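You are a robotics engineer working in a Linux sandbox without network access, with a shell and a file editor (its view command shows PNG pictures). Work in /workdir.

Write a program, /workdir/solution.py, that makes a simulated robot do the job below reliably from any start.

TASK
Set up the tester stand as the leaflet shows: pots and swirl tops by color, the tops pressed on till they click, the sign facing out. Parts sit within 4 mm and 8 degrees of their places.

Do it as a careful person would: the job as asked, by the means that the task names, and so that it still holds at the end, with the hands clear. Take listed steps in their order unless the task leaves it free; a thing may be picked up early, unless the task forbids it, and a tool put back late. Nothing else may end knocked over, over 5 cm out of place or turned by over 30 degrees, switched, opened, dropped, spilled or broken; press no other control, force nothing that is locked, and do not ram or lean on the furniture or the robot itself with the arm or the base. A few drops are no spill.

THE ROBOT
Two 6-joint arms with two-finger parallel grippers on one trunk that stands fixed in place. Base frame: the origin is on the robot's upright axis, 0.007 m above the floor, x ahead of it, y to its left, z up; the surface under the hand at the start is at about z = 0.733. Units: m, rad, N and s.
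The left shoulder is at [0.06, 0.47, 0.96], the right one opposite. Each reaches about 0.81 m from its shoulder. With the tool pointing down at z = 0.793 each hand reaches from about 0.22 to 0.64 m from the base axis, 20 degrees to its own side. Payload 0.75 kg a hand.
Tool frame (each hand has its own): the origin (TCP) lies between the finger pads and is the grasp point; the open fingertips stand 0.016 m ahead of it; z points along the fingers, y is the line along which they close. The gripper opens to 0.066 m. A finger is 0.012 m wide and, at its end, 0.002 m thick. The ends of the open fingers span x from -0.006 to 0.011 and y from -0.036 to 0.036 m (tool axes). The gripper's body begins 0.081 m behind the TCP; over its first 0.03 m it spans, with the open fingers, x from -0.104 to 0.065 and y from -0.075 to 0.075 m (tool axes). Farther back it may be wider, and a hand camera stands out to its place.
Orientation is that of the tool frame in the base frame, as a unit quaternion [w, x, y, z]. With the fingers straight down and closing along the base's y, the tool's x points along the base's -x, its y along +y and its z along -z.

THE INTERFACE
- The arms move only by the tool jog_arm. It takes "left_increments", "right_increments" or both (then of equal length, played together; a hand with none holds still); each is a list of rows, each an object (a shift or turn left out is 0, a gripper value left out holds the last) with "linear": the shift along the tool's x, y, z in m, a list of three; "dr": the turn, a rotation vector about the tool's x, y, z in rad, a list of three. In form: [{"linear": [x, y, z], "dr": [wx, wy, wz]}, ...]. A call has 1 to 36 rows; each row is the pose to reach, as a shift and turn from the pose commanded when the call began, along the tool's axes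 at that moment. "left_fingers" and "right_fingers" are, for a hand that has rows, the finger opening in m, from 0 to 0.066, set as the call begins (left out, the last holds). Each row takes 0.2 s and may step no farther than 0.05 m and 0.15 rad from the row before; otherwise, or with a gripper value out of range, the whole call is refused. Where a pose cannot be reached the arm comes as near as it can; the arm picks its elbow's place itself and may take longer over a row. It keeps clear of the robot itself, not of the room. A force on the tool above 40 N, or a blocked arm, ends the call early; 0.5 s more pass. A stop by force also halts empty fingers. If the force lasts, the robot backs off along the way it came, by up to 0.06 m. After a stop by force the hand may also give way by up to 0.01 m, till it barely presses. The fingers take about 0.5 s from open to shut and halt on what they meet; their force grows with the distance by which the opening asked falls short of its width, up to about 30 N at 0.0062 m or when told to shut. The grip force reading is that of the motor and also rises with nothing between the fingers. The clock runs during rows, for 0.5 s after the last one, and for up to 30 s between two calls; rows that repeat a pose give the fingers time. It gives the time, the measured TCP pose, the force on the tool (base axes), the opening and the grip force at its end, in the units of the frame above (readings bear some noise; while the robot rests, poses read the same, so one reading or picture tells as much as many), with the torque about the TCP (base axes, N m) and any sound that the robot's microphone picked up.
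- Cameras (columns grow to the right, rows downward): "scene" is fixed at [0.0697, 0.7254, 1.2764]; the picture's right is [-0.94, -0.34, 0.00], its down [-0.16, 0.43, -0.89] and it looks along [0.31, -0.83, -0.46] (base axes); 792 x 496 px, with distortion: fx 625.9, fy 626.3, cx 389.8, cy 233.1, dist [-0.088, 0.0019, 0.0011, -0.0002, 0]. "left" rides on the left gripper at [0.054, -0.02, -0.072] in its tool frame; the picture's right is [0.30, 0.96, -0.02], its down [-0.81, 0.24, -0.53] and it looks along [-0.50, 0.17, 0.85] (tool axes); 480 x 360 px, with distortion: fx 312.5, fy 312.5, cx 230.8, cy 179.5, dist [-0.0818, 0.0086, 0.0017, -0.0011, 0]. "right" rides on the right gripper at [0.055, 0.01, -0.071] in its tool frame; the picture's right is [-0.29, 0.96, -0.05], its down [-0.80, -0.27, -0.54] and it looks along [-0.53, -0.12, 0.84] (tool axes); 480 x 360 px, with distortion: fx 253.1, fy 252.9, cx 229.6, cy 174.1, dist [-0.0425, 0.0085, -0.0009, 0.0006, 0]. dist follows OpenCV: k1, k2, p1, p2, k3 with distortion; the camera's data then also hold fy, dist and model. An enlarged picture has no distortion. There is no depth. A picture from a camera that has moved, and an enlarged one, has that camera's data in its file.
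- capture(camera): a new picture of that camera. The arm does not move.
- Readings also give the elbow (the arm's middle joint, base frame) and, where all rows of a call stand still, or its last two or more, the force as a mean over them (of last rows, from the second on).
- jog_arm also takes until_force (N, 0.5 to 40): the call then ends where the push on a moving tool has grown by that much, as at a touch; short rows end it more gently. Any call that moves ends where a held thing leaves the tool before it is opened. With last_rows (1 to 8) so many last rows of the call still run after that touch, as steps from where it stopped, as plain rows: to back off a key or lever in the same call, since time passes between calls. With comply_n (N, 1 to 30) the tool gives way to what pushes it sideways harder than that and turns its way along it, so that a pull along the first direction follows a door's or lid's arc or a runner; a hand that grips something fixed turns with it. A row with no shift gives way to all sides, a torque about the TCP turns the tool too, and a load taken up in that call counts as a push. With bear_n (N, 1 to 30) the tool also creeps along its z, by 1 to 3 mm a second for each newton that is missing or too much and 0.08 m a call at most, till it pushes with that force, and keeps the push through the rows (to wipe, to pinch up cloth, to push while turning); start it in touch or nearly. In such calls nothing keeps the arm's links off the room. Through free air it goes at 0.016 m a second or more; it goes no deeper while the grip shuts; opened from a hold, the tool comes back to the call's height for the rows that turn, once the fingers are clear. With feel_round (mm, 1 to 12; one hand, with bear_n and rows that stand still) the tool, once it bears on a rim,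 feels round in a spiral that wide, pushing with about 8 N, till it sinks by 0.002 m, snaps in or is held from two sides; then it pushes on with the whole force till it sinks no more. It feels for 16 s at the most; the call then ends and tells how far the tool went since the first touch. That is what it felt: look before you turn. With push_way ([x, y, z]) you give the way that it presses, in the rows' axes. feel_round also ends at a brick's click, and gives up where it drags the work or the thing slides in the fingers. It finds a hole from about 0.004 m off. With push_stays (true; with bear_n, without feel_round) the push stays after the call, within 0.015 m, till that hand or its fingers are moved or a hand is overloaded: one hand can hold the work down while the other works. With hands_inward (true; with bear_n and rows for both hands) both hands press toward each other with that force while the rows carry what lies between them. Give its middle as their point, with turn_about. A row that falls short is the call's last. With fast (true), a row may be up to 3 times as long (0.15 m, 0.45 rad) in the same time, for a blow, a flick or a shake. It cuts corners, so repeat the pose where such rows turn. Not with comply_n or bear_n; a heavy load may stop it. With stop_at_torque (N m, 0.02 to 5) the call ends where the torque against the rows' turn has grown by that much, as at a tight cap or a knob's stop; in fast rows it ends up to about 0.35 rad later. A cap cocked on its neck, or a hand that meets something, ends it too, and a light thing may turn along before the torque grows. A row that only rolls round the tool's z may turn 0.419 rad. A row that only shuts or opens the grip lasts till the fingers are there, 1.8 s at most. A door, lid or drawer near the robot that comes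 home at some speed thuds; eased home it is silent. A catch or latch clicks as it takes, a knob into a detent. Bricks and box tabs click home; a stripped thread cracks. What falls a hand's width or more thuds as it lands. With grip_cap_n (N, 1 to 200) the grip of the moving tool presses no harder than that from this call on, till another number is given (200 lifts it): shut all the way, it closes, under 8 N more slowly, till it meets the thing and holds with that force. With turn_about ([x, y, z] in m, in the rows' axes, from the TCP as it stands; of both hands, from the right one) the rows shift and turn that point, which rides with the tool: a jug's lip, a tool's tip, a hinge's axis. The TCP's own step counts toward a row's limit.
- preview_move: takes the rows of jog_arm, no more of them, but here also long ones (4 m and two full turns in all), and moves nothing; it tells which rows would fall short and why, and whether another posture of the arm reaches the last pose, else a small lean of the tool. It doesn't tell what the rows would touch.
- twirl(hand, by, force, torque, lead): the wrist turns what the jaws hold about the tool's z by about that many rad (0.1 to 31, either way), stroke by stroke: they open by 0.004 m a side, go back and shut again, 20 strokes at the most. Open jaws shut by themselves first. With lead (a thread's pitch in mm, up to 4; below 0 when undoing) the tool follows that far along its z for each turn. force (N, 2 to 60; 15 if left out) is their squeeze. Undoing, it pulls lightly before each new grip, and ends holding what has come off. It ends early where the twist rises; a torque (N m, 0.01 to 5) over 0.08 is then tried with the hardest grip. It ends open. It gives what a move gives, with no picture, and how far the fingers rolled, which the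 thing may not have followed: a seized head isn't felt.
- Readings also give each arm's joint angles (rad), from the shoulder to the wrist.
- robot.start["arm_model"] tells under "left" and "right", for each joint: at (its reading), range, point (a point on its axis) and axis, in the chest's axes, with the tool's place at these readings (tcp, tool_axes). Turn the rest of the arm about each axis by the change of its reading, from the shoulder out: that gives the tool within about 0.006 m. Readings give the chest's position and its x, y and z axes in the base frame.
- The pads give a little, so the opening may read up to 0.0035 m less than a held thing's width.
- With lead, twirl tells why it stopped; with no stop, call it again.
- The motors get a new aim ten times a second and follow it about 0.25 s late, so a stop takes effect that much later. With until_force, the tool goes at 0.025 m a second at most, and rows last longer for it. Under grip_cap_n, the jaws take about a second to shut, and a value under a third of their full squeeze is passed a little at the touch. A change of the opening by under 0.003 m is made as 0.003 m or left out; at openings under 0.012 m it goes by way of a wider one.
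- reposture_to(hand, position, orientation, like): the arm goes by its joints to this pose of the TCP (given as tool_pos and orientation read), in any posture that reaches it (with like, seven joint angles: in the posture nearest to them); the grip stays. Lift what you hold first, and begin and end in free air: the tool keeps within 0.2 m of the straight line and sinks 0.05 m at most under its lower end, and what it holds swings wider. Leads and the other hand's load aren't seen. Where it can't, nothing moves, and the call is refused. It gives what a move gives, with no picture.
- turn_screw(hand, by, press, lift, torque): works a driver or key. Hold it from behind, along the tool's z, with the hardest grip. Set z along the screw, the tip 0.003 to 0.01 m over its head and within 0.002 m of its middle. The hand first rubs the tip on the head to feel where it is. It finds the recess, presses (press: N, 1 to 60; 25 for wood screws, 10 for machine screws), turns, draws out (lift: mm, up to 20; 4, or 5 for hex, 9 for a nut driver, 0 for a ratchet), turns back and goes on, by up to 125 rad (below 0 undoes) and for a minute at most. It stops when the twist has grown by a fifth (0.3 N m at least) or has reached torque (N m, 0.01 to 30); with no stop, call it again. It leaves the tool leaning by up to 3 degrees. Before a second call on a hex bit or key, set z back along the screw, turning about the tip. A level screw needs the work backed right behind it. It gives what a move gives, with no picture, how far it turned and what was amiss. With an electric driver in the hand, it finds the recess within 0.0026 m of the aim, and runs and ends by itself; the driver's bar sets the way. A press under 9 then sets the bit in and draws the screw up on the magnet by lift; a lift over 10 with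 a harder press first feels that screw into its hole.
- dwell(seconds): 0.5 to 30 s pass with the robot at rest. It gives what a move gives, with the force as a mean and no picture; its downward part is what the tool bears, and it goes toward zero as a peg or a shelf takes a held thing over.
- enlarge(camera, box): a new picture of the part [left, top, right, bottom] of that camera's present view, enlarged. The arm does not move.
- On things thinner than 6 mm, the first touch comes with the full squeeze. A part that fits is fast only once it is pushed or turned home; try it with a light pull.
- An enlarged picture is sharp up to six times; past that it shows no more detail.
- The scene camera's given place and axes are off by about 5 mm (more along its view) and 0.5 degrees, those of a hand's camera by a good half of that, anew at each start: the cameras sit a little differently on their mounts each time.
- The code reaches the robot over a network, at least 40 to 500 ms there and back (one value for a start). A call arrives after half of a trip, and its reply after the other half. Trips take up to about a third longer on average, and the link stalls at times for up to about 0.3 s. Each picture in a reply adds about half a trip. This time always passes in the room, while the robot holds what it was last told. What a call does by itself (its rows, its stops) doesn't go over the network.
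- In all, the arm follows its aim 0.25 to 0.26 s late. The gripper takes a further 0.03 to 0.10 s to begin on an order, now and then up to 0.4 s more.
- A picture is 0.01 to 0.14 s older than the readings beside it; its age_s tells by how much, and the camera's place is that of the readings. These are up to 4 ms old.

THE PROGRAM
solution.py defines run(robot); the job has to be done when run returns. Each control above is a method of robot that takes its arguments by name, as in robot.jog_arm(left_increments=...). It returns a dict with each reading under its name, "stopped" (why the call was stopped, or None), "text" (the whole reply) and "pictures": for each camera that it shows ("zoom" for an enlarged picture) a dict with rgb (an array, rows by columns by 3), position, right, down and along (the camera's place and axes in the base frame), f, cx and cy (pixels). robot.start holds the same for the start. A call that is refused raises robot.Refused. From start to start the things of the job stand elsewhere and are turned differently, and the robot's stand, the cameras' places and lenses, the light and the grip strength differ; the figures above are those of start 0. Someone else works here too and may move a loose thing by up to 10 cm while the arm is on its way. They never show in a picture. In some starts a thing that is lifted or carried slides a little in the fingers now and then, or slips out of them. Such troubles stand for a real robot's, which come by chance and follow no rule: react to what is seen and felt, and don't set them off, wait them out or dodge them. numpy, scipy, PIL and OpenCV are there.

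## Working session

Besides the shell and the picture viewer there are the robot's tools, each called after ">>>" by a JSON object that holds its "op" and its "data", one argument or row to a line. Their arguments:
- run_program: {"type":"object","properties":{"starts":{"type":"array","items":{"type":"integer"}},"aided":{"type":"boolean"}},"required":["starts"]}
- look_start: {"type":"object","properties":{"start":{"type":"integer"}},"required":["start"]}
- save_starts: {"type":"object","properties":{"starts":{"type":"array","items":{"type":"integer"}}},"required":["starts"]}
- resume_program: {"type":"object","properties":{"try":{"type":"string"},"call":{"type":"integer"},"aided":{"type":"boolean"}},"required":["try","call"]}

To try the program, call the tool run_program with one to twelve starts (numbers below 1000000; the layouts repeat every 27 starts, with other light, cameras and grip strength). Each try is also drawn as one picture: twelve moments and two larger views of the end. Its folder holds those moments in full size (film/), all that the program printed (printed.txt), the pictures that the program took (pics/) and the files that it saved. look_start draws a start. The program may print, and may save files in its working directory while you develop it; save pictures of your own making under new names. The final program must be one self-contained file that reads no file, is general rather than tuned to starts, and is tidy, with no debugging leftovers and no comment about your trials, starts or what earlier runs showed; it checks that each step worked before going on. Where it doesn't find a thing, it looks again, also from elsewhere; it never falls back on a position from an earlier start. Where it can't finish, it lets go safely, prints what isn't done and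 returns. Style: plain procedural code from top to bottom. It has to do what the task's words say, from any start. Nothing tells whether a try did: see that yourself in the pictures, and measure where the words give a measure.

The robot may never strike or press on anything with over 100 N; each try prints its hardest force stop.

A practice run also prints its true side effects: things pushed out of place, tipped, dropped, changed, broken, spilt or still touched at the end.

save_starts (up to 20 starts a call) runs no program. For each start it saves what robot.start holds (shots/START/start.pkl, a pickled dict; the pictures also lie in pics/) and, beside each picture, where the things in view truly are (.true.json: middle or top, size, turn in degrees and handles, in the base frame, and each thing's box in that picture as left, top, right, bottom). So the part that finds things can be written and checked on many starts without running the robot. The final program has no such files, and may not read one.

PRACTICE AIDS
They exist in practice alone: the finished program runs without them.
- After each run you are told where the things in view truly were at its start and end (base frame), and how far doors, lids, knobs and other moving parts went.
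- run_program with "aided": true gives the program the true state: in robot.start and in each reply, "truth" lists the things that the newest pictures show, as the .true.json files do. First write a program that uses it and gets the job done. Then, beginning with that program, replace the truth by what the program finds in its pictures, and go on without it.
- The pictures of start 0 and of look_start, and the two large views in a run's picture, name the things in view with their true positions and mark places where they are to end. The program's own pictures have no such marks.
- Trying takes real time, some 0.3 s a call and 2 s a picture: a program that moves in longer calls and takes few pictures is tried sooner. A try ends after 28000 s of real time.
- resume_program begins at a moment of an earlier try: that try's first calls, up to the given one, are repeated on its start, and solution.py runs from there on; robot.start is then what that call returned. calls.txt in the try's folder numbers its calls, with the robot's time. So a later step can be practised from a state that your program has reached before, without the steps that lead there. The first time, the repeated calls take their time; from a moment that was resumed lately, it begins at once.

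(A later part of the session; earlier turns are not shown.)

```bash
cd /workdir && cat src/a_head.py src/b_arm.py src/c_move.py
```

```text
"""Sets up the lip balm tester stand: pots into their rings, tops pressed on, sign into its slot.

The hand cameras find the parts by fitting their outlines. One Kalman filter holds the poses of all
parts together with the table's height, the kit's size and the errors of the arms and cameras.
"""
import itertools

import cv2
import numpy as np
from scipy.spatial.transform import Rotation

HANDS = ("left", "right")
OTHER = {"left": "right", "right": "left"}
SIDE = {"left": 1, "right": -1}
UP = np.array([0.0, 0.0, 1.0])
EYE = np.eye(3)
MM = 0.001
NEVER = 1000.0  # the cost of what cannot be done

PINCH = np.array([3.5, 0, 14]) * MM  # where the fingertips hold a part, in the tool frame
STIFFNESS = np.array([43, 265, 227, 10.4, 37, 10.4])  # N m / rad, shoulder to wrist
WIDE = 66 * MM

COLOURS = ("red", "orange", "yellow", "green", "blue")  # the rings, from the left as seen from the front
HUES = np.radians([1, 25, 48, 125, -134])
HUE_WIDTHS = np.radians([14, 13, 15, 36, 40])
GREEN, DARK = 3, 5
POTS = [colour + " pot" for colour in COLOURS]
TOPS = [colour + " top" for colour in COLOURS]

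# The kit in mm at its nominal size. Each thing's origin is the middle of its foot; the stand's front is -y.
PITCH, RING_Y, DECK, SHOULDER = 58, -8, 26, 20.3
SLOT_Y, SLOT_TOP = 43, 44
SIGN_WIDTH, SIGN_HEIGHT = 120, 105
RADIUS = 16.8

arms = {}
things = {}
world = {}


class Setback(Exception):
    """A step did not work out and may be tried again."""


def rot(vector):
    return Rotation.from_rotvec(vector).as_matrix()


def rotvec(matrix):
    return Rotation.from_matrix(matrix).as_rotvec()


def about(axis, angle):
    return rot(np.multiply.outer(angle, EYE[axis]))


def norm(vector):
    return np.linalg.norm(vector, axis=-1)


def heading(vector):
    return np.arctan2(vector[1], vector[0])


def kind(name):
    return name.split()[-1]


# ---------------------------------------------------------------- arm model

def forward(hand, q):
    """Pinch point, tool axes, joint points and joint axes at the joint angles q."""
    upper, fore, tool = arms[hand]["lengths"]
    point, R, points, axes = arms[hand]["shoulder"], EYE, [], []
    turns = rot(q[:, None] * EYE[[2, 1, 1, 2, 1, 2]])
    for axis, turn, length in zip((2, 1, 1, 2, 1, 2), turns, (0, upper, fore, 0, tool, 0)):
        points.append(point)
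        axes.append(R[:, axis])
        R = R @ turn
        point = point + length * R[:, 2]
    return point + R @ PINCH, R, np.array(points), np.array(axes)


def jacobian(hand, q, offset=(0, 0, 0)):
    p, R, points, axes = forward(hand, q)
    return np.vstack([np.cross(axes, p + R @ offset - points).T, axes.T])


def inverse(hand, p, R):
    """Joint angles for one pose or many; beyond reach the elbow comes out nearly straight."""
    upper, fore, tool = arms[hand]["lengths"]
    wrist = p - R @ (PINCH + tool * UP) - arms[hand]["shoulder"]
    waist = np.arctan2(wrist[..., 1], wrist[..., 0])
    elbow = np.arccos(np.clip((norm(wrist) ** 2 - upper ** 2 - fore ** 2) / (2 * upper * fore), -1, 0.99))
    shoulder = (np.arctan2(norm(wrist[..., :2]), wrist[..., 2])
                - np.arctan2(fore * np.sin(elbow), upper + fore * np.cos(elbow)))
    W = np.swapaxes(about(2, waist) @ about(1, shoulder + elbow), -1, -2) @ R
    roll = (np.arctan2(W[..., 1, 2], W[..., 0, 2]) + np.pi / 2) % np.pi - np.pi / 2
    W = about(2, -roll) @ W
    pitch = np.arctan2(W[..., 0, 2], W[..., 2, 2])
    spin = np.arctan2(W[..., 1, 0], W[..., 1, 1])
    return np.stack([waist, shoulder, elbow, roll, pitch, spin], -1)


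def joint_step(hand, q, shift, turn, damping=0.03, offset=(0, 0, 0)):
    """The joint change that makes the shift, and as much of the turn as comes cheaply."""
    weights = np.array([1, 1, 1, 0.04, 0.04, 0.04])
    J = jacobian(hand, q, offset) * weights[:, None]
    return np.linalg.solve(J.T @ J + damping ** 2 * np.eye(6), J.T @ (np.r_[shift, turn] * weights))


def set_up_arm(start, hand):
    model = {key: np.array(value) for key, value in start["arm_model"][hand].items()}
    real = norm(model["axis"]) > 0.5
    points, tcp = model["point"][real] + start["chest position"], model["tcp"] + start["chest position"]
    w, x, y, z = start[hand + "_orientation"]
    read = Rotation.from_quat([x, y, z, w]).as_matrix()
    R = rot(rotvec(min(model["tool_axes"], model["tool_axes"].T, key=lambda axes: np.abs(axes - read).sum())))
    arm = arms[hand] = {"shoulder": points[1], "lengths": norm(np.diff([*points[[1, 2, 4]], tcp], axis=0))}
    q = inverse(hand, tcp + R @ PINCH, R)
    arm["signs"] = np.sign(np.sum(forward(hand, q)[3] * model["axis"][real], axis=1))
    arm["zero"] = q - arm["signs"] * model["at"][real]
    arm["limits"] = np.sort(arm["zero"] + arm["signs"] * model["range"][real].T, axis=0)
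    arm.update(command=q, in_step=False, holds=None, heard="")
    read_arm(start, hand)


def read_arm(reply, hand):
    arm = arms[hand]
    q = arm["zero"] + arm["signs"] * np.delete(reply[hand + "_joint angles"], 2)
    p, R, _, _ = forward(hand, q)
    arm["reading"] = q + joint_step(hand, q, reply[hand + "_tool_pos"] + R @ PINCH - p, np.zeros(3), 0.1)
    arm["opening"] = reply[hand + "_opening"]
    arm["force"] = np.array(reply[hand + "_wrist_force"])


def joints(hand):
    """The true joint angles: the readings with their estimated offsets."""
    return arms[hand]["reading"] + value(hand + " joints")


def tool(hand):
    return forward(hand, joints(hand))[:2]


# ---------------------------------------------------------------- motion

def play(hand, path, fingers=None):
    """Commands a list of true joint angles, one a row."""
    arm = arms[hand]
    low, high = arm["limits"] + [[0.002, 0.002, 0.25, 0.002, 0.002, 0.002], [-0.002] * 6]
    for first in range(0, len(path), 36):
        rows = np.clip(path[first:first + 36] - value(hand + " joints"), low, high)
        p0, R0, _, _ = forward(hand, arm["command"])
        order = {hand + "_increments": [
            {"linear": (R0.T @ (p - R @ PINCH - p0) + PINCH).tolist(), "dr": rotvec(R0.T @ R).tolist()}
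            for p, R, _, _ in (forward(hand, q) for q in rows)]}
        if fingers is not None:
            order[hand + "_fingers"] = float(fingers)
        reply = world["robot"].jog_arm(**order)
        for each in HANDS:
            read_arm(reply, each)
        arm["command"] = rows[-1]
        arm["heard"] += str(reply.get("heard") or "")
        log_play(hand, reply)  # DEBUG
        if reply["stopped"]:
            arm.update(command=arm["reading"], in_step=False)
            raise Setback(f"the {hand} arm was stopped: {reply['stopped']}")


def fall_in_step(hand):
    """Rows count from the last command, which a stop shifts; this sets it anew. The hand must be in free air."""
    arm = arms[hand]
    q = np.clip(arm["reading"], *(arm["limits"] + [[0.02], [-0.02]]))
    p, R, _, _ = forward(hand, q)
    reply = world["robot"].reposture_to(
        hand=hand, position=(p - R @ PINCH).tolist(), orientation=np.roll(Rotation.from_matrix(R).as_quat(), 1).tolist(),
        like=np.insert((q - arm["zero"]) * arm["signs"], 2, 0).tolist())
    read_arm(reply, hand)
    arm.update(command=q, in_step=True)
    log_play(hand, reply)  # DEBUG


def commanded(hand):
    return arms[hand]["command"] + value(hand + " joints")


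def usual_lag(hand, q):
    """How far the command must lead each joint against friction, as its angle falls (row 0) and grows (row 1)."""
    reach = norm((forward(hand, q)[2][4] - arms[hand]["shoulder"])[:2])
    return np.array([[-4, -70 * reach, -14, -3, -7, -5], [4, -15 * reach, -1, 3, 2, 5]]) / 1000


def lead(lag, way):
    return lag.mean(axis=0) + np.clip(way, -1, 1) * (lag[1] - lag[0]) / 2


def line(hand, q0, q1, step):
    """Joint angles from q0 to q1 with the pinch point on a straight line."""
    p0, p1 = forward(hand, q0)[0], forward(hand, q1)[0]
    fine = []
    for share in np.linspace(0, 1, 3 + int(np.abs(q1 - q0).max() / 0.08)):
        q = q0 + share * (q1 - q0)
        R = forward(hand, q)[1]
        for _ in range(2):
            p, now, _, _ = forward(hand, q)
            q = q + joint_step(hand, q, p0 + share * (p1 - p0) - p, rotvec(R @ now.T))
        fine.append(q)
    places, axes = zip(*(forward(hand, q)[:2] for q in fine))
    turns = [norm(rotvec(a.T @ b)) for a, b in zip(axes, axes[1:])]
    rows = np.r_[0, np.cumsum(np.max([norm(np.diff(places, axis=0)) / step, np.array(turns) / 0.1,
                                      np.abs(np.diff(fine, axis=0)).max(axis=1) / 0.16], axis=0))]
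    marks = np.linspace(0, rows[-1], int(rows[-1] + 1.99))[1:]
    return list(np.array([np.interp(marks, rows, column) for column in np.array(fine).T]).T)


def route(hand, poses, step):
    path = [joints(hand)]
    for p, R in poses:
        path += line(hand, path[-1], inverse(hand, p, R), step)
    return path


def steps(hand, path, size):
    """The path from the last command on, with rows put in so that none turns the tool or a joint too far."""
    rows = [commanded(hand)]
    for q in path:
        (p0, R0, _, _), (p1, R1, _, _) = forward(hand, rows[-1]), forward(hand, q)
        length = max(norm(rotvec(R0.T @ R1)), np.abs(q - rows[-1]).max() * 0.7, norm(p1 - p0) * 3)
        rows += list(np.linspace(rows[-1], q, int(length / size) + 2)[1:])
    return rows[1:]


def follow(hand, path, fingers=None):
    path = [q + lead(usual_lag(hand, q), (q - last) / 0.003) for last, q in zip(path, path[1:] or path)]
    play(hand, steps(hand, path + path[-1:] * 2, 0.135), fingers)
    arms[hand]["lag"] = usual_lag(hand, joints(hand))


def move(hand, p, R, step=0.012):
    follow(hand, route(hand, [(p, R)], step))


def rise(hand, height):
    p, R = tool(hand)
    move(hand, p + height * UP, R)


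def servo(hand, p, R, across=MM, height=1.5 * MM, tries=12, sink=12 * MM, marks=np.zeros((1, 3))):
    """Steps toward the pose till the marks, which ride on the tool, are in place, and sinks only while they are
    roughly in line. What a step falls short by is learnt for the next."""
    lag = arms[hand]["lag"]
    for count in range(tries + 1):
        q, (here, axes) = joints(hand), tool(hand)
        errors = p - here + marks @ (R - axes).T
        error, aside = errors.mean(axis=0), norm(errors[:, :2]).max()
        there = aside < across and abs(error[2]) < height
        if there or count == tries or norm(arms[hand]["force"]) > 22:
            log(f"servo {'ok' if there else 'FAILED'} {count} {np.round(error * 1000, 1)} turn {np.round(np.degrees(rotvec(R @ axes.T)), 1)} F {arms[hand]['force']}")  # DEBUG
            return there
        error[2] = max(error[2], -sink, min(0, error[2] + 2 * (aside - across - MM)))
        step = joint_step(hand, q, error, rotvec(R @ axes.T), 0.02, marks.mean(axis=0))
        way = np.clip(step / 0.002, -1, 1)
        play(hand, steps(hand, [q + step + lead(lag, way)], 0.025))
        lag += np.clip(step - (joints(hand) - q), -0.012, 0.012) * (0.35 + 0.2 * np.array([-way, way]))


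def bear(hand, q, force):
    """Leans on what the hand touches at the joint angles q with this force, through the joints' springs."""
    torque = jacobian(hand, q)[:3].T @ force
    play(hand, steps(hand, [q + torque / STIFFNESS + lead(usual_lag(hand, q), torque)], 0.02))


def grip(hand, opening):
    q = joints(hand)
    play(hand, steps(hand, [q + lead(usual_lag(hand, q), 0)] * 4, 0.05), opening)
```

```bash
cd /workdir && cat src/d_filter.py src/e_see.py
```

```text
# ---------------------------------------------------------------- what is known, and how well

def value(name):
    return world["mean"][world["slots"][name]]


def scaled(millimetres):
    return np.multiply(millimetres, MM * value("size")[0])


def believe(name, mean, spread):
    """Starts the estimate of a group of states afresh."""
    if name not in world["slots"]:
        world["slots"][name] = slice(len(world["mean"]), len(world["mean"]) + len(spread))
        world.update(mean=np.pad(world["mean"], (0, len(spread))), cov=np.pad(world["cov"], (0, len(spread))))
    slot = world["slots"][name]
    world["mean"][slot] = mean
    world["cov"][slot] = world["cov"][:, slot] = 0
    doubt(name, spread)


def doubt(name, spread):
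    slot = world["slots"][name]
    world["cov"][slot, slot] += np.diag(np.square(spread))


def leeway(millimetres, degrees):
    return np.r_[np.ones(3) * millimetres * MM, np.ones(3) * np.radians(degrees)]


def put(name, on, p, R, slack, spread=None):
    """The thing now rides on another. It is known to within the spread, and may get moved by the slack."""
    p0, R0 = pose(on)
    things[name] = {"on": on, "axes": R0.T @ R, "slack": slack}
    believe(name, np.r_[R0.T @ (p - p0), 0, 0, 0], slack if spread is None else spread)


def frame(name, posture):
    """Place and axes in the base frame, and the twist that a unit of each state gives them."""
    twist = np.zeros((6, len(world["mean"])))
    if name == "table":
        twist[2, world["slots"][name]] = 1
        return value(name) * UP, EYE, twist
    if name in HANDS:
        p, R, points, axes = forward(name, posture[name]["reading"] + value(name + " joints"))
        twist[:, world["slots"][name + " joints"]] = np.c_[np.cross(points, axes), axes].T
        return p, R, twist
    p, R, twist = frame(things[name]["on"], posture)
    p = p + R @ value(name)[:3]
    twist[:, world["slots"][name]] = np.block([[R, np.cross(p, R.T).T], [0 * R, R]])
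    return p, R @ rot(value(name)[3:]) @ things[name]["axes"], twist


def pose(name, posture=arms):
    return frame(name, posture)[:2]


def seat(name):
    """Where the part's foot belongs, and the stand's axes."""
    p, R = pose("stand")
    if name == "sign":
        return p + R @ scaled([0, SLOT_Y, DECK]), R
    along = PITCH * (COLOURS.index(name.split()[0]) - 2)
    return p + R @ scaled([along, RING_Y, DECK + SHOULDER * (name in TOPS)]), R


def set_up(robot):
    for record in (arms, things, world):
        record.clear()
    world.update(robot=robot, mean=np.zeros(0), cov=np.zeros((0, 0)), slots={}, clutter=np.zeros((0, 3)),
                 lost={}, searches=[], pulls=0)
    believe("table", 0.74, [0.012])
    believe("size", 1, [0.05])
    for hand in HANDS:
        set_up_arm(robot.start, hand)
        believe(hand + " joints", 0, np.radians([0.6, 0.5, 0.6, 1.5, 1.2, 2.8]))
        p, R = tool(hand)
        lens, axes = camera_pose(robot.start["pictures"][hand])
        arms[hand]["mount"] = R.T @ (lens - p), R.T @ axes
        put(hand + " fingers", hand, p - R @ PINCH, R, leeway(0.3, 0))
        put(hand + " bracket", hand, lens, axes, leeway(2.5, 0.25))
        put(hand + " camera", hand + " bracket", lens, axes, leeway(0.2, 0.06))


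# ---------------------------------------------------------------- shapes

def lathe(profile, x=0, y=0):
    """Points on circles, each given as radius and height."""
    angles = np.linspace(0, 2 * np.pi, 40, endpoint=False)
    return np.vstack([np.c_[x + r * np.cos(angles), y + r * np.sin(angles), z + 0 * angles] for r, z in profile])


def grid(*ranges):
    return np.stack(np.meshgrid(*ranges, indexing="ij"), -1).reshape(-1, len(ranges)).astype(float)


def piece(colour, level, rough, *hulls):
    """What the convex hulls have in common: how strongly it is coloured (0 white, -1 unknown)
    and how true its outline is, in mm (0 leaves the outline out)."""
    return {"colour": colour, "level": level, "rough": rough * MM, "hulls": hulls}


def make_shapes():
    shapes = {"stand": [piece(0, -1, 0, grid([x - 13, x + 13], [SLOT_Y - 6, SLOT_Y + 6], [DECK, SLOT_TOP]))
                        for x in range(-52, 53, 26)],
              "sign": [piece(GREEN, level, rough, grid([-SIGN_WIDTH / 2, SIGN_WIDTH / 2], [y], [0, SIGN_HEIGHT]))
                       for y, level, rough in ((-1.6, 1, 0.5), (1.6, 0, 0))]}
    for colour, (pot, top) in enumerate(zip(POTS, TOPS)):
        at = PITCH * (colour - 2), RING_Y
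        shapes["stand"] += [piece(colour, 1, 0.4, lathe([(22.4, DECK), (22.4, DECK + 7)], *at)),
                            piece(colour, 0, 0.6, lathe([(18.1, DECK)], *at), lathe([(18.1, DECK + 7.1)], *at))]
        shapes[pot] = [piece(colour, 1, 0.4, lathe([(RADIUS, 0), (RADIUS, SHOULDER)])),
                       piece(colour, 1, 0.6, lathe([(13, SHOULDER), (13, 24.5)])),
                       piece(colour, 0, 0.4, lathe([(10.5, 24.8)]))]
        shapes[top] = [piece(colour, 1, 0.4, lathe([(RADIUS, 0), (RADIUS, 10)])),
                       piece(colour, 1, 1.5, lathe([(16.3, 10), (16.3, 14), (14, 18)])),
                       piece(colour, 0.6, 2.5, lathe([(14, 18), (11, 25), (2, 36)]))]
    return shapes


SHAPES = make_shapes()


def shape(name, posture):
    """The thing's pieces and the length of their unit."""
    if kind(name) != "fingers":
        return SHAPES.get(name, []), scaled(1)
    tip, waist = grid([-1.2, 8.7], [-0.1, 1.7], [16]), grid([-10.3, 14.3], [2.4, 13.2], [-10])
    root, base = grid([-16, 18], [3, 17], [-25]), grid([-24, 26], [4, 20], [-48])
    gap = np.array([0, posture[things[name]["on"]]["opening"] / MM / 2, 0])
    return [piece(DARK, level, rough, (np.vstack(ends) + gap) * [1, side, 1]) for side in (-1, 1)
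            for level, rough, *ends in ((1, 0.2, tip, waist), (1, 0, waist, root), (-1, 0, root, base))], MM


# ---------------------------------------------------------------- pictures

def camera_pose(picture):
    axes = np.transpose([picture["right"], picture["down"], picture["along"]])
    return np.array(picture["position"]), rot(rotvec(axes))


def grow(mask, pixels):
    return cv2.dilate(mask.astype(np.uint8), cv2.getStructuringElement(cv2.MORPH_ELLIPSE, (2 * pixels + 1,) * 2)) > 0


def develop(hand, picture):
    """Straightens and white-balances a picture and splits it into the kit's colours and the fingers' black."""
    lens, axes = camera_pose(picture)
    offset, mount = arms[hand]["mount"]
    p, R, _, _ = forward(hand, arms[hand]["reading"])
    step = joint_step(hand, arms[hand]["reading"], lens - axes @ mount.T @ offset - p, rotvec(axes @ mount.T @ R.T), 0.01)
    arms[hand]["reading"] = arms[hand]["reading"] + step
    K = np.array([[picture["f"], 0, picture["cx"]], [0, picture.get("fy", picture["f"]), picture["cy"]], [0, 0, 1]])
    rgb = cv2.undistort(picture["rgb"], K, np.array(picture.get("dist", [0] * 5), float)).astype(np.float32)
    some = rgb[::4, ::4].reshape(-1, 3)
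    rgb /= np.median(some[some.min(axis=1) >= np.percentile(some.min(axis=1), 70)], axis=0)
    red, green, blue = cv2.split(rgb)
    low, high = np.minimum.reduce([red, green, blue]), np.maximum.reduce([red, green, blue])
    a, b = red - (green + blue) / 2, 0.866 * (green - blue)
    chroma, hue = np.hypot(a, b), np.arctan2(cv2.GaussianBlur(b, (0, 0), 1), cv2.GaussianBlur(a, (0, 0), 1))
    off_hue = np.abs((hue - HUES[:, None, None] + np.pi) % (2 * np.pi) - np.pi) / HUE_WIDTHS[:, None, None]
    tints = np.clip(3 - 2 * off_hue, 0, 1) * chroma / (high + 0.25)
    black = cv2.morphologyEx(np.uint8((high < 0.3) & (chroma < 0.06)), cv2.MORPH_OPEN, np.ones((5, 5)))
    black = cv2.morphologyEx(black, cv2.MORPH_CLOSE, np.ones((45, 45))) & (high < 0.55) & (chroma < 0.09)  # with its sheen
    return {"camera": hand + " camera", "posture": {each: dict(arms[each]) for each in HANDS},
            "rgb": rgb,  # DEBUG
            "f": K.diagonal()[:2], "centre": K[:2, 2], "black": grow(black, 4), "nearest": off_hue.argmin(axis=0),
            "tints": np.float32([*tints, np.clip(0.5 - high, 0, 0.3)]), "shade": np.float32(chroma / 2 - low)}


def project(view, camera, points):
    inside = (points - camera[0]) @ camera[1]
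    return inside[..., :2] / np.maximum(inside[..., 2:], MM) * view["f"] + view["centre"], inside[..., 2]


def ground(view, pixel, height):
    """The point at this height over the table that the pixel shows."""
    lens, axes = pose(view["camera"], view["posture"])
    ray = axes @ np.r_[(pixel - view["centre"]) / view["f"], 1]
    return lens + ray * (value("table") + height - lens[2]) / min(ray[2], -0.01)


def pixels_at(image, pixels, outside):
    """The values of a picture of labels at these pixels."""
    u, v = np.moveaxis(np.round(pixels).astype(int), -1, 0)
    inside = (u >= 2) & (v >= 2) & (u < image.shape[1] - 2) & (v < image.shape[0] - 2)
    return np.where(inside, image[v * inside, u * inside], outside)


def draw(view):
    """The pieces of all known things as the picture should show them, and which of them each pixel shows."""
    camera, size = pose(view["camera"], view["posture"]), view["black"].shape[::-1]
    drawn = [dict(piece(0, 0, 0), name=None, distance=np.inf)]
    for name in things:
        pieces, unit = shape(name, view["posture"])
        p, R = pose(name, view["posture"]) if pieces else camera
        for each in pieces:
            points = p + unit * np.array(each["hulls"]) @ R.T
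            pixels, depth = project(view, camera, points)
            if depth.min() > 0.01 and (pixels[0].max(axis=0) > 0).all() and (pixels[0].min(axis=0) < size).all():
                corners = [cv2.convexHull(np.float32(hull), returnPoints=False)[:, 0] for hull in pixels]
                drawn.append(dict(each, name=name, distance=norm(points.mean(axis=(0, 1)) - camera[0]),
                                  hulls=[hull[index] for hull, index in zip(points, corners)],
                                  polygons=[np.float32(hull[index]) for hull, index in zip(pixels, corners)]))
    drawn.sort(key=lambda each: -each["distance"])
    labels = np.zeros(view["black"].shape, np.uint8)
    for label, each in enumerate(drawn[1:], 1):
        masks = [cv2.fillConvexPoly(0 * labels, np.int32(np.round(polygon * 8)), label, shift=3) for polygon in each["polygons"]]
        labels = np.maximum(labels, masks[0] & masks[-1])
    return drawn, labels


def correlate(seen, meant, clear, reach):
    """The best correlation of a template with the clear part of a picture, and the shift that gives it."""
    window = grow(meant > 0.2, 7)
    x, y, w, h = cv2.boundingRect(np.uint8(window))

    def slide(image, template):
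        image = np.pad(image, reach)[y:y + h + 2 * reach, x:x + w + 2 * reach]
        return cv2.matchTemplate(image, np.float32(template[y:y + h, x:x + w]), cv2.TM_CCORR)

    count, seen_sum, meant_sum = np.maximum(slide(clear, window), 1), slide(clear * seen, window), slide(clear, meant)
    seen_spread = slide(clear * seen ** 2, window) - seen_sum ** 2 / count + 0.0003 * count
    meant_spread = slide(clear, meant ** 2) - meant_sum ** 2 / count + 0.02 * np.sum(clear * meant ** 2)
    scores = (slide(clear * seen, meant) - seen_sum * meant_sum / count) / np.sqrt(np.abs(seen_spread * meant_spread))
    far = np.linspace(-1, 1, 2 * reach + 1) ** 2
    _, score, _, best = cv2.minMaxLoc(scores - 0.1 * (far + far[:, None]))
    return score, np.array(best) - reach


def match(view, name, radius=0.025):
    """For each colour of the thing and of what rides on it: how well the picture shows it near its believed
    place (up to 1), the shift in pixels at which it does, and the area in view, in square metres."""
    drawn, labels = draw(view)
    level, colour = (np.array([each[key] for each in drawn], np.float32)[labels] for key in ("level", "colour"))
    mine = [each["level"] > 0 and name in (each["name"], things[each["name"]]["on"]) for each in drawn]
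    own = np.array(mine)[labels]
    clear = ~grow((level != 0) & ~own, 2) & ~(view["black"] & (kind(name) != "fingers"))
    scores, shifts, areas = np.zeros(DARK + 1), np.zeros((DARK + 1, 2)), np.full(DARK + 1, 1e-12)
    for each, distance in {each["colour"]: each["distance"] for each in itertools.compress(drawn, mine)}.items():
        pixel, meant, seen = distance / view["f"][0], level * own * (colour == each), np.minimum(view["tints"][each], 0.4)
        zoom = min(1, pixel / (1.5 * MM))
        if np.sum(meant * clear) * zoom ** 2 < 25:
            continue
        if name == "sign":
            seen = cv2.morphologyEx(seen, cv2.MORPH_CLOSE, np.ones((int(0.012 / pixel) | 1,) * 2))
        seen, meant, mask = (cv2.resize(np.float32(image), None, fx=zoom, fy=zoom, interpolation=cv2.INTER_AREA)
                             for image in (seen, meant, clear))
        areas[each] = np.sum(mask * (meant > 0.3)) * (pixel / zoom) ** 2
        seen, meant = (cv2.GaussianBlur(image, (0, 0), 0.8) for image in (seen, meant))
        if meant.max() > 0.3:
            scores[each], shift = correlate(seen, meant, mask, int(radius * zoom / pixel) + 1)
            shifts[each] = shift / zoom
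    return scores, shifts, areas


def outline(view, name):
    """Points on the thing's outline that stand out against white: place, outward normal, colour, roughness."""
    drawn, labels = draw(view)
    rows = [np.zeros((0, 7))]
    for each in drawn:
        if each["name"] == name and each["rough"]:
            for hull, polygon in zip(each["hulls"], each["polygons"]):
                sides = np.roll(polygon, -1, axis=0) - polygon
                run = np.r_[0, np.cumsum(norm(sides))]
                marks = np.arange(1, run[-1] - 0.5, max(3, run[-1] / 64))
                along = sides[np.searchsorted(run, marks, "right") - 1]
                normals = along[:, ::-1] * [1, -1] / norm(along)[:, None] * (1 if each["level"] else -1)
                points = np.transpose([np.interp(marks, run, np.r_[column, column[0]]) for column in hull.T])
                rows.append(np.c_[points, normals, np.tile([each["colour"], each["rough"]], (len(marks), 1))])
    rows = np.vstack(rows)
    pixels = project(view, pose(view["camera"], view["posture"]), rows[:, :3])[0]
    probes = pixels + np.multiply.outer([-2.5, -1.3, 1.6, 3], rows[:, 3:5])
    shown = pixels_at(labels, probes, 0)
    own = np.array([each["name"] == name and each["level"] > 0 for each in drawn])
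    white = np.array([each["level"] == 0 for each in drawn])
    hidden = pixels_at(view["black"] & (kind(name) != "fingers"), probes[1:], True).any(axis=0)
    rows = rows[own[shown[:2]].all(axis=0) & white[shown[2:]].all(axis=0) & ~hidden]
    return rows[:, :3], rows[:, 3:5], rows[:, 5].astype(int), rows[:, 6]


def edges(view, pixels, normals, colours, striped, reach):
    """How far out along each normal the colour really ends, and whether it does."""
    steps = np.arange(-reach - 4, reach + 4.1, 0.5)
    lines = np.float32(pixels[:, None] + steps[:, None] * normals[:, None])
    tint = sum(cv2.remap(view["tints"][each], lines, None, cv2.INTER_LINEAR) * (colours == each)[:, None]
               for each in set(colours))
    tint[striped] = np.maximum.accumulate(tint[striped, ::-1], axis=1)[:, ::-1]
    drop = (tint[:, 5:-11] - 1.6 * tint[:, 12:-4]) * (1 - 0.4 * np.abs(steps[8:-8]) / reach)
    offsets, between = steps[drop.argmax(axis=1) + 8], steps[1:] - 0.25
    slope = np.minimum(np.diff(cv2.remap(view["shade"], lines, None, cv2.INTER_LINEAR)), 0) ** 2 + 1e-9
    for _ in range(3):
        weights = slope * np.clip(2.5 - np.abs(between - offsets[:, None]), 0, 1)
        offsets = weights @ between / weights.sum(axis=1)
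    return offsets, drop.max(axis=1) > 0.06


def sight(view, name, may_move=False):
    """Fits the thing's outline to the picture and, if it fits, takes that into the filter."""
    scores, shifts, areas = match(view, name)
    note(view, name, score=np.average(scores, weights=areas))  # DEBUG
    if np.average(scores, weights=areas) < 0.5:
        return False
    believe("blur", -0.2, [0.3])
    before, firm = world["mean"], world["cov"].copy()
    doubt(name, things[name]["slack"])
    loose, fits = world["cov"], False
    for reach in (0, 8, 6, 4, 3, 3):
        points, normals, colours, rough = outline(view, name)
        if len(points) < 14:
            fits = False
            break
        lens, axes, camera_twist = frame(view["camera"], view["posture"])
        origin, _, twist = frame(name, view["posture"])
        pixels, depth = project(view, (lens, axes), points)
        sigma = np.hypot(1, rough * view["f"][0] / depth)
        if reach:
            reach = int(reach * max(1, 0.6 * MM * view["f"][0] / np.median(depth)))
            miss, found = edges(view, pixels, normals, colours, rough > 2 * MM, reach)
            weights = found / (1 + (miss / np.maximum(0.6 * sigma, reach / 4)) ** 2) / sigma ** 2
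            fits = np.average(found & (np.abs(miss) < 1.3 * sigma), weights=sigma ** -2) > 0.6
            note(view, name, pixels=pixels, normals=normals, miss=miss, found=found, sigma=sigma, points=points)  # DEBUG
        else:
            miss, weights = np.sum(normals * shifts[colours], axis=1), 0.05 * (scores[colours] > 0.5) / sigma ** 2
        slopes = np.c_[normals * view["f"], -np.sum(normals * (pixels - view["centre"]), axis=1)] @ axes.T / depth[:, None]
        growth = np.sum(slopes * (points - origin), axis=1) / value("size") * (name in SHAPES)
        G = np.c_[slopes, np.cross(points, slopes), growth, np.ones(len(points))]
        A = np.vstack([twist - camera_twist] + [np.eye(len(before))[world["slots"][key]] for key in ("size", "blur")])
        information, pull = G.T * weights @ G, G.T * weights @ (miss + G @ A @ (world["mean"] - before))
        gains = [cov @ A.T @ np.linalg.inv(np.eye(8) + information @ A @ cov @ A.T) for cov in (firm, loose)]
        world["mean"] = before + gains[1] @ pull
    world.update(mean=before, cov=firm)
    if not fits:
        return False
    moved = bool(pull @ A @ (gains[1] - gains[0]) @ pull > 16)
    note(view, name, chi=pull @ A @ (gains[1] - gains[0]) @ pull)  # DEBUG
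    if moved and not may_move:
        return False
    cov = (firm, loose)[moved]
    cov = cov - gains[moved] @ information @ A @ cov
    world.update(mean=before + gains[moved] @ pull, cov=(cov + cov.T) / 2)
    return True


def study(view, wanted):
    """Takes in the wanted things, and others that have kept their places; gives the names of those seen."""
    believe(view["camera"], 0, things[view["camera"]]["slack"])
    others = [name for name in SHAPES if name not in wanted and not is_seated(name)]
    return [name for name in [*wanted, *others] if name in things and sight(view, name, name in wanted)]


def snap(hand):
    return develop(hand, world["robot"].capture(camera=hand)["pictures"][hand])
```

```bash
cd /workdir && cat src/f_plan.py src/g_find.py
```

```text
# ---------------------------------------------------------------- room for the hand

def make_solids():
    rings = [lathe([(22, DECK + 7)], PITCH * index, RING_Y)[::4] for index in range(-2, 3)]
    return {"pot": lathe([(17, 0), (17, 10), (17, 20), (10, 25)])[::3],
            "top": lathe([(17, 0), (17, 10), (15, 18), (11, 27), (3, 36)])[::3],
            "sign": grid(np.linspace(-0.5, 0.5, 11) * SIGN_WIDTH, [0], np.linspace(0, SIGN_HEIGHT, 10)),
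            "stand": np.vstack([grid(np.linspace(-150, 150, 26), np.linspace(-55, 55, 8), [DECK]), *rings,
                                grid(np.linspace(-65, 65, 12), [SLOT_Y - 6, SLOT_Y + 6], [SLOT_TOP])])}


SOLIDS = make_solids()
# The gripper as boxes in the tool frame, in mm: ranges of x, |y| and z. A finger's y counts from its pad.
FINGER_BOXES = np.array([[[-4, 11], [0, 5], [8, 16]], [[-8, 13], [0, 11], [-4, 8]], [[-13, 16], [0, 16], [-16, -4]],
                         [[-24, 26], [0, 20], [-45, -16]], [[-32, 32], [0, 24], [-70, -45]]])
BODY_BOXES = np.array([[[-38, 35], [-80, 80], [-115, -66]], [[30, 70], [-40, 40], [-115, -70]],
                       [[-115, -30], [-30, 30], [-160, -88]], [[-45, 45], [-45, 45], [-230, -110]]])
GRIPPER = np.vstack([grid(*np.linspace(*box.T, 3).T) for box in (*FINGER_BOXES, *FINGER_BOXES * [[1], [-1], [1]], *BODY_BOXES)])


def solid(name):
    p, R = pose(name)
    return p + scaled(SOLIDS[kind(name)]) @ R.T


def obstacles(*but):
    """Points on everything that stands on the table."""
    return np.vstack([world["clutter"]] + [solid(name) for name in things if name in SHAPES
                                           and name not in but and things[name]["on"] not in HANDS])


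def gripper(p, R):
    """Points on a gripper at this pose."""
    return p + (GRIPPER * MM - PINCH) @ R.T


def in_the_way(hand):
    """The obstacles, the other hand and what that holds."""
    held = arms[OTHER[hand]]["holds"]
    return np.vstack([obstacles(), gripper(*tool(OTHER[hand]))] + ([solid(held)] if held else []))


def clearance(p, R, opening, points, load=()):
    """For each of the poses, the gap between the gripper and the points or the table."""
    boxes = np.vstack([FINGER_BOXES * MM + [[0], [opening / 2], [0]], BODY_BOXES * MM, *load])
    middles, halves = boxes.mean(axis=2) - PINCH, np.diff(boxes)[..., 0] / 2
    gaps = []
    for place, axes in zip(np.broadcast_to(p, (len(R), 3)), R):
        near = (points[norm(points - place) < 0.2] - place) @ axes
        near[:, 1] = np.abs(near[:, 1])
        beyond = np.abs(near[:, None] - middles) - halves
        lowest = place[2] + middles @ [axes[2, 0], -abs(axes[2, 1]), axes[2, 2]] - halves @ np.abs(axes[2])
        gaps.append(np.min(norm(np.maximum(beyond, 0)) + np.minimum(beyond.max(axis=2), 0),
                           initial=lowest.min() - value("table")[0] + 0.01))
    return np.array(gaps)


def strain(hand, p, R):
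    """How awkward the poses are: a stretched arm, a straight wrist, a joint near its stop."""
    q, (low, high) = inverse(hand, p, R), arms[hand]["limits"] + value(hand + " joints")
    margin = np.minimum(q - low, high - q).min(axis=-1)
    terms = [(0.9 - q[..., 2]) / 0.4, (0.5 - np.abs(q[..., 4])) / 0.15, (0.1 - margin) / 0.05, np.abs(q[..., 3]) / 1.2,
             np.abs(q[..., 5]) / 3]
    return np.where((q[..., 2] < 0.2) | (margin < 0.02), NEVER, np.sum(np.maximum(terms, 0) ** 2, axis=0))


def trouble(hand, p, R, opening, points, room=0.012):
    """Strain and want of room for each of the poses."""
    p = np.broadcast_to(p, (len(R), 3))
    cost = strain(hand, p, R)
    able = cost < 12
    gaps = clearance(p[able], R[able], opening, points)
    cost[able] += 6 * np.maximum(1 - gaps / room, 0) ** 2 + 10 * (gaps < 0)
    return np.where(able, cost, NEVER)


def leaning(azimuth, lean):
    """Tool axes that point down, and by the lean toward the azimuth."""
    return about(2, azimuth) @ about(1, np.pi - lean)


def travel(hand, p, R, fingers=None):
    """Goes to the pose, over whatever is in the way."""
    arm, points = arms[hand], in_the_way(hand)
    here, axes = tool(hand)
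    load = []
    if arm["holds"]:
        held = (solid(arm["holds"]) - tool(hand)[0]) @ tool(hand)[1] + PINCH
        load = [[np.c_[held.min(axis=0), held.max(axis=0)]]]
    ways = []
    for level in min(here[2], p[2]) + np.array([0, 0.03, 0.06, 0.1, 0.15, 0.2]):
        path = route(hand, [(np.maximum(here, [-9, -9, level]), axes), (np.maximum(p, [-9, -9, level]), R), (p, R)], 0.03)
        places, turns = zip(*(forward(hand, q)[:2] for q in path))
        gaps = clearance(np.array(places), turns, max(fingers or 0, arm["opening"]), points, load)
        ways.append((gaps.min(), path))
        if gaps.min() > min(0.025, gaps[0] - MM, gaps[-1] - MM):
            break
    follow(hand, max(ways, key=lambda way: way[0])[1], fingers)


def park(hand):
    p = np.array([0.31, 0.44 * SIDE[hand], value("table")[0] + 0.26])
    if norm(tool(hand)[0] - p) > 0.04:
        travel(hand, p, leaning(0, 0))


def aim(hand, target, distance, turn=0, lean=0):
    """Takes a picture of the target, with the hand turned and leaning about as wished (degrees)."""
    offset, mount = arms[hand]["mount"]
    turns, leans, distances = grid(turn + np.arange(-40, 41, 20), np.arange(-30, 51, 10), distance * np.array([1, 1.2, 1.5])).T
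    R = leaning(heading(target - arms[hand]["shoulder"]) + np.radians(turns), np.radians(leans))
    p = target - R @ offset - distances[:, None] * (R @ mount @ [0, -0.15, 1])
    cost = trouble(hand, p, R, WIDE, in_the_way(hand), 0.06) + 100 * (p[:, 2] < value("table") + 0.1)
    best = np.argmin(cost + ((turns - turn) / 20) ** 2 + ((leans - lean) / 15) ** 2 + 10 * distances / distance)
    travel(hand, p[best], R[best], None if arms[hand]["holds"] else WIDE)
    return snap(hand)


# ---------------------------------------------------------------- finding things

def patches(view, colour, height, widths):
    """The middles, at this height, of the patches of a colour that no known thing accounts for."""
    drawn, labels = draw(view)
    known = grow(np.array([each["level"] > 0 for each in drawn])[labels], 3) | view["black"]
    mask = np.uint8((view["tints"][colour] > 0.09) & (view["nearest"] == colour) & ~known)
    mask = cv2.morphologyEx(cv2.morphologyEx(mask, cv2.MORPH_OPEN, np.ones((2, 2))), cv2.MORPH_CLOSE, np.ones((5, 5)))
    lens, axes = pose(view["camera"], view["posture"])
    middles = []
    for contour in cv2.findContours(mask, cv2.RETR_EXTERNAL, cv2.CHAIN_APPROX_SIMPLE)[0]:
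        moments = cv2.moments(cv2.convexHull(contour))
        if moments["m00"] > 80:
            p = ground(view, np.array([moments["m10"], moments["m01"]]) / moments["m00"], scaled(height))
            width = np.sqrt(moments["m00"]) * (p - lens) @ axes[:, 2] / view["f"][0] / MM
            if widths[0] < width < widths[1] and 0.1 < p[0] < 0.9 and abs(p[1]) < 0.7:
                middles.append(p)
    return middles


def guess_stand(view):
    """Rows of patches in the rings' colours and spacing."""
    heights = [DECK + 4 + 10 * sum(is_seated(name) for name in pair) for pair in zip(POTS, TOPS)]
    spots = [(colour, p[:2]) for colour in range(5) for p in patches(view, colour, heights[colour], (25, 70))]
    for (first, a), (last, b) in itertools.combinations(spots, 2):
        step = (b - a) / max(last - first, 1)
        if last - first >= 3 and abs(norm(step) / scaled(PITCH) - 1) < 0.2:
            count = len({colour for colour, p in spots if norm(a + (colour - first) * step - p) < 0.015})
            R = about(2, heading(step))
            if count >= 4:
                yield count / 5, np.r_[a + (2 - first) * step, value("table")] - scaled(RING_Y) * R[:, 1], R


def on_table(name, p, R):
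    """Puts the thing on the table, with the slack that it has there."""
    if name == "stand":
        put(name, "table", p, R, leeway([10, 10, 0], [0, 0, 4]))
    elif name == "sign":
        put(name, "table", p, R, leeway([10, 10, 1], [1, 0.5, 8]))
    elif R[2, 2] > 0.99 and p[2] < value("table") + 0.005:
        put(name, "table", np.r_[p[:2], value("table")], EYE, leeway([10, 10, 0], 0))
    else:
        put(name, "table", p, R, leeway([10, 10, 3], 12))


def likeness(view, name, p, R):
    """The score and the refined pose of a thing that is tried out near this pose."""
    kept = dict(things), world["mean"].copy(), world["cov"].copy(), dict(world["slots"])
    on_table(name, p, R)
    score, shift, area = (each.sum(axis=0) for each in match(view, name, 0.015))
    things.clear()
    things.update(kept[0])
    world.update(mean=kept[1], cov=kept[2], slots=kept[3])
    if area < (0.003 if name == "sign" else 0.0006):
        return 0, p, R
    pixel = project(view, pose(view["camera"], view["posture"]), p)[0]
    return score, ground(view, pixel + shift, p[2] - value("table")), R


def guess_sign(view):
    for p in patches(view, GREEN, 6 + SIGN_HEIGHT / 2, (50, 140)):
        foot, away = p - scaled(SIGN_HEIGHT / 2) * UP, heading(p - pose(view["camera"], view["posture"])[0])
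        yield max((likeness(view, "sign", foot, about(2, away + np.radians(turn))) for turn in range(-150, -29, 15)),
                  key=lambda guess: guess[0])


def guess_part(view, name, fallen):
    """Patches that look more like this part than like the other part of its colour."""
    colour = COLOURS.index(name.split()[0])
    lying = [about(2, turn) @ about(1, np.pi / 2) for turn in np.arange(12) * np.pi / 6] + [about(1, np.pi)]
    for floor in (0, DECK)[:1 + fallen]:
        for p in patches(view, colour, floor + 14, (22, 55)):
            if (floor > 0) != over_stand(p):
                continue
            poses = [(p + scaled(-14 * UP + [0, RADIUS, 25][int(round(1 - R[2, 2]))] * UP - 13 * R[:, 2] * [1, 1, 0]), R)
                     for R in [EYE] + lying * fallen]
            best = {each: max((likeness(view, each, *at) for at in poses), key=lambda guess: guess[0])
                    for each in (POTS[colour], TOPS[colour]) if each == name or not is_seated(each)}
            if max(best, key=lambda each: best[each][0]) == name:
                yield best[name]


def over_stand(p):
    foot, R = pose("stand")
    return bool((np.abs((p - foot) @ R)[:2] < scaled([150, 55])).all())


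def is_seated(name):
    return name in things and things[name]["on"] == "stand"


def find(name, views, fallen=False):
    """Puts the thing where most of the pictures show it, if its outline fits there."""
    family = {each: things.pop(each) for each in list(things) if name in (each, things[each]["on"])}
    guesses = [(*guess, view) for view in views for guess in (
        guess_stand(view) if name == "stand" else guess_sign(view) if name == "sign" else guess_part(view, name, fallen))]
    log("guesses", name, [(round(float(g[0]), 2), np.round(g[1][:2], 2).tolist(), int(round(g[2][2, 2]))) for g in guesses])  # DEBUG
    things.update(family)
    guesses = [guess for guess in guesses if guess[0] > (0.7 if name == "sign" else 0.76)]
    support = [score / 10 + sum((other[0] - 0.7) ** 2 for other in guesses if norm(other[1] - p) < 0.03)
               for score, p, _, _ in guesses]
    for index in np.argsort(support)[::-1][:4]:
        _, p, R, view = guesses[index]
        on_table(name, p, R)
        if sight(view, name, True):
            return True
        if name not in family:
            del things[name]
    return False


def map_clutter(views):
    """Other coloured things: columns on the table through which hardly any picture shows white."""
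    points = grid(np.arange(0.2, 0.9, 0.01), np.arange(-0.7, 0.7, 0.01), value("table") + np.linspace(0.01, 0.13, 7))
    seen, bare = np.zeros((2, len(points)))
    for view in views:
        drawn, labels = draw(view)
        known = grow(np.array([each["name"] in SHAPES for each in drawn])[labels], 4)
        strange = cv2.morphologyEx(np.uint8((view["tints"][:DARK].max(axis=0) > 0.15) & ~known), cv2.MORPH_CLOSE, np.ones((11, 11)))
        pixels, depth = project(view, pose(view["camera"], view["posture"]), points)
        marks = pixels_at(np.where(view["black"], 0, 2 - strange), pixels, 0) * (depth > 0.03)
        seen, bare = seen + (marks == 1), bare + (marks == 2)
    taken = np.logical_and.accumulate(((seen >= 2) & (bare < seen / 4)).reshape(-1, 7), axis=1)
    world["clutter"] = points[taken.ravel()]


def take_stock(views):
    """Finds everything in the first pictures. They are gone through twice, the second time from a better guess."""
    spreads = {name: np.sqrt(world["cov"].diagonal()[slot]) for name, slot in world["slots"].items()}
    if not find("stand", views):
        return False
    for view in views:
        study(view, [view["camera"].replace("camera", "fingers")])
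    for name in POTS + TOPS + ["sign"]:
        find(name, views)
    spreads.update({name: things[name]["slack"] for name in things})
    for name, spread in spreads.items():
        believe(name, value(name), spread)
    for view in views:
        study(view, [view["camera"].replace("camera", "fingers")])
    map_clutter(views)
    return True


def sweep(shift=0):
    """Pictures of the whole table by each hand in turn."""
    views = []
    for hand in HANDS:
        park(OTHER[hand])
        for x, y, distance, turn, lean in ((0.58, 0.33, 0.42, 0, 0), (0.55, 0.22, 0.36, 50, 0), (0.34, 0.28, 0.4, 20, -20),
                                           (0.45, 0, 0.38, 0, -10), (0.47, 0.05, 0.3, -40, 20), (0.47, 0, 0.3, 40, 10)):
            target = np.r_[x + shift, (y + shift) * SIDE[hand], value("table")]
            views.append(aim(hand, target, distance, turn * SIDE[hand], lean))
    return views


def nearer_hand(p):
    return min(HANDS, key=lambda hand: norm(p - arms[hand]["shoulder"]) + bool(arms[hand]["holds"]))


def lose(name):
    """Notes that the thing has to be looked for."""
    world["lost"][name] = pose(name)[0]
    if name != "stand":
        del things[name]


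def search(name):
    """Looks round the place where the thing was last, and then all over the table."""
    last, views = np.r_[world["lost"][name][:2], value("table")], []
    hand, found = nearer_hand(last), False
    world["searches"].append(name)
    if world["searches"].count(name) % 3:
        park(OTHER[hand])
        views = [aim(hand, last, 0.3, turn, -5) for turn in (-30, 30)]
        found = find(name, views, True)
    if not found:
        views += sweep(0.02 * (len(world["searches"]) % 3 - 1))
        if not find(name, views, True):
            raise Setback(f"the {name} is nowhere to be seen")
    for view in views:
        study(view, [name])
    del world["lost"][name]
    log("found", err(name))  # DEBUG


def look(view, *names):
    """Takes in a picture that must show the named things."""
    held = [arm["holds"] for arm in arms.values() if arm["holds"] in POTS + TOPS]
    for name in held:
        doubt(name, leeway([0.4, 0.1, 0.4], [0.3, 1, 0.3]))
    seen = study(view, [*names, *held])
    log("look", *[f"{err(n)} {n in seen} {view['notes'][n]['score']:.2f} chi{view['notes'][n].get('chi', -1):.0f};" for n in [*names, *held]], [n for n in ("stand", "sign") if n in seen and n not in names])  # DEBUG
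    for name in names:
        if name not in seen:
            lose(name)
            raise Setback(f"the {name} is not where it was")
```

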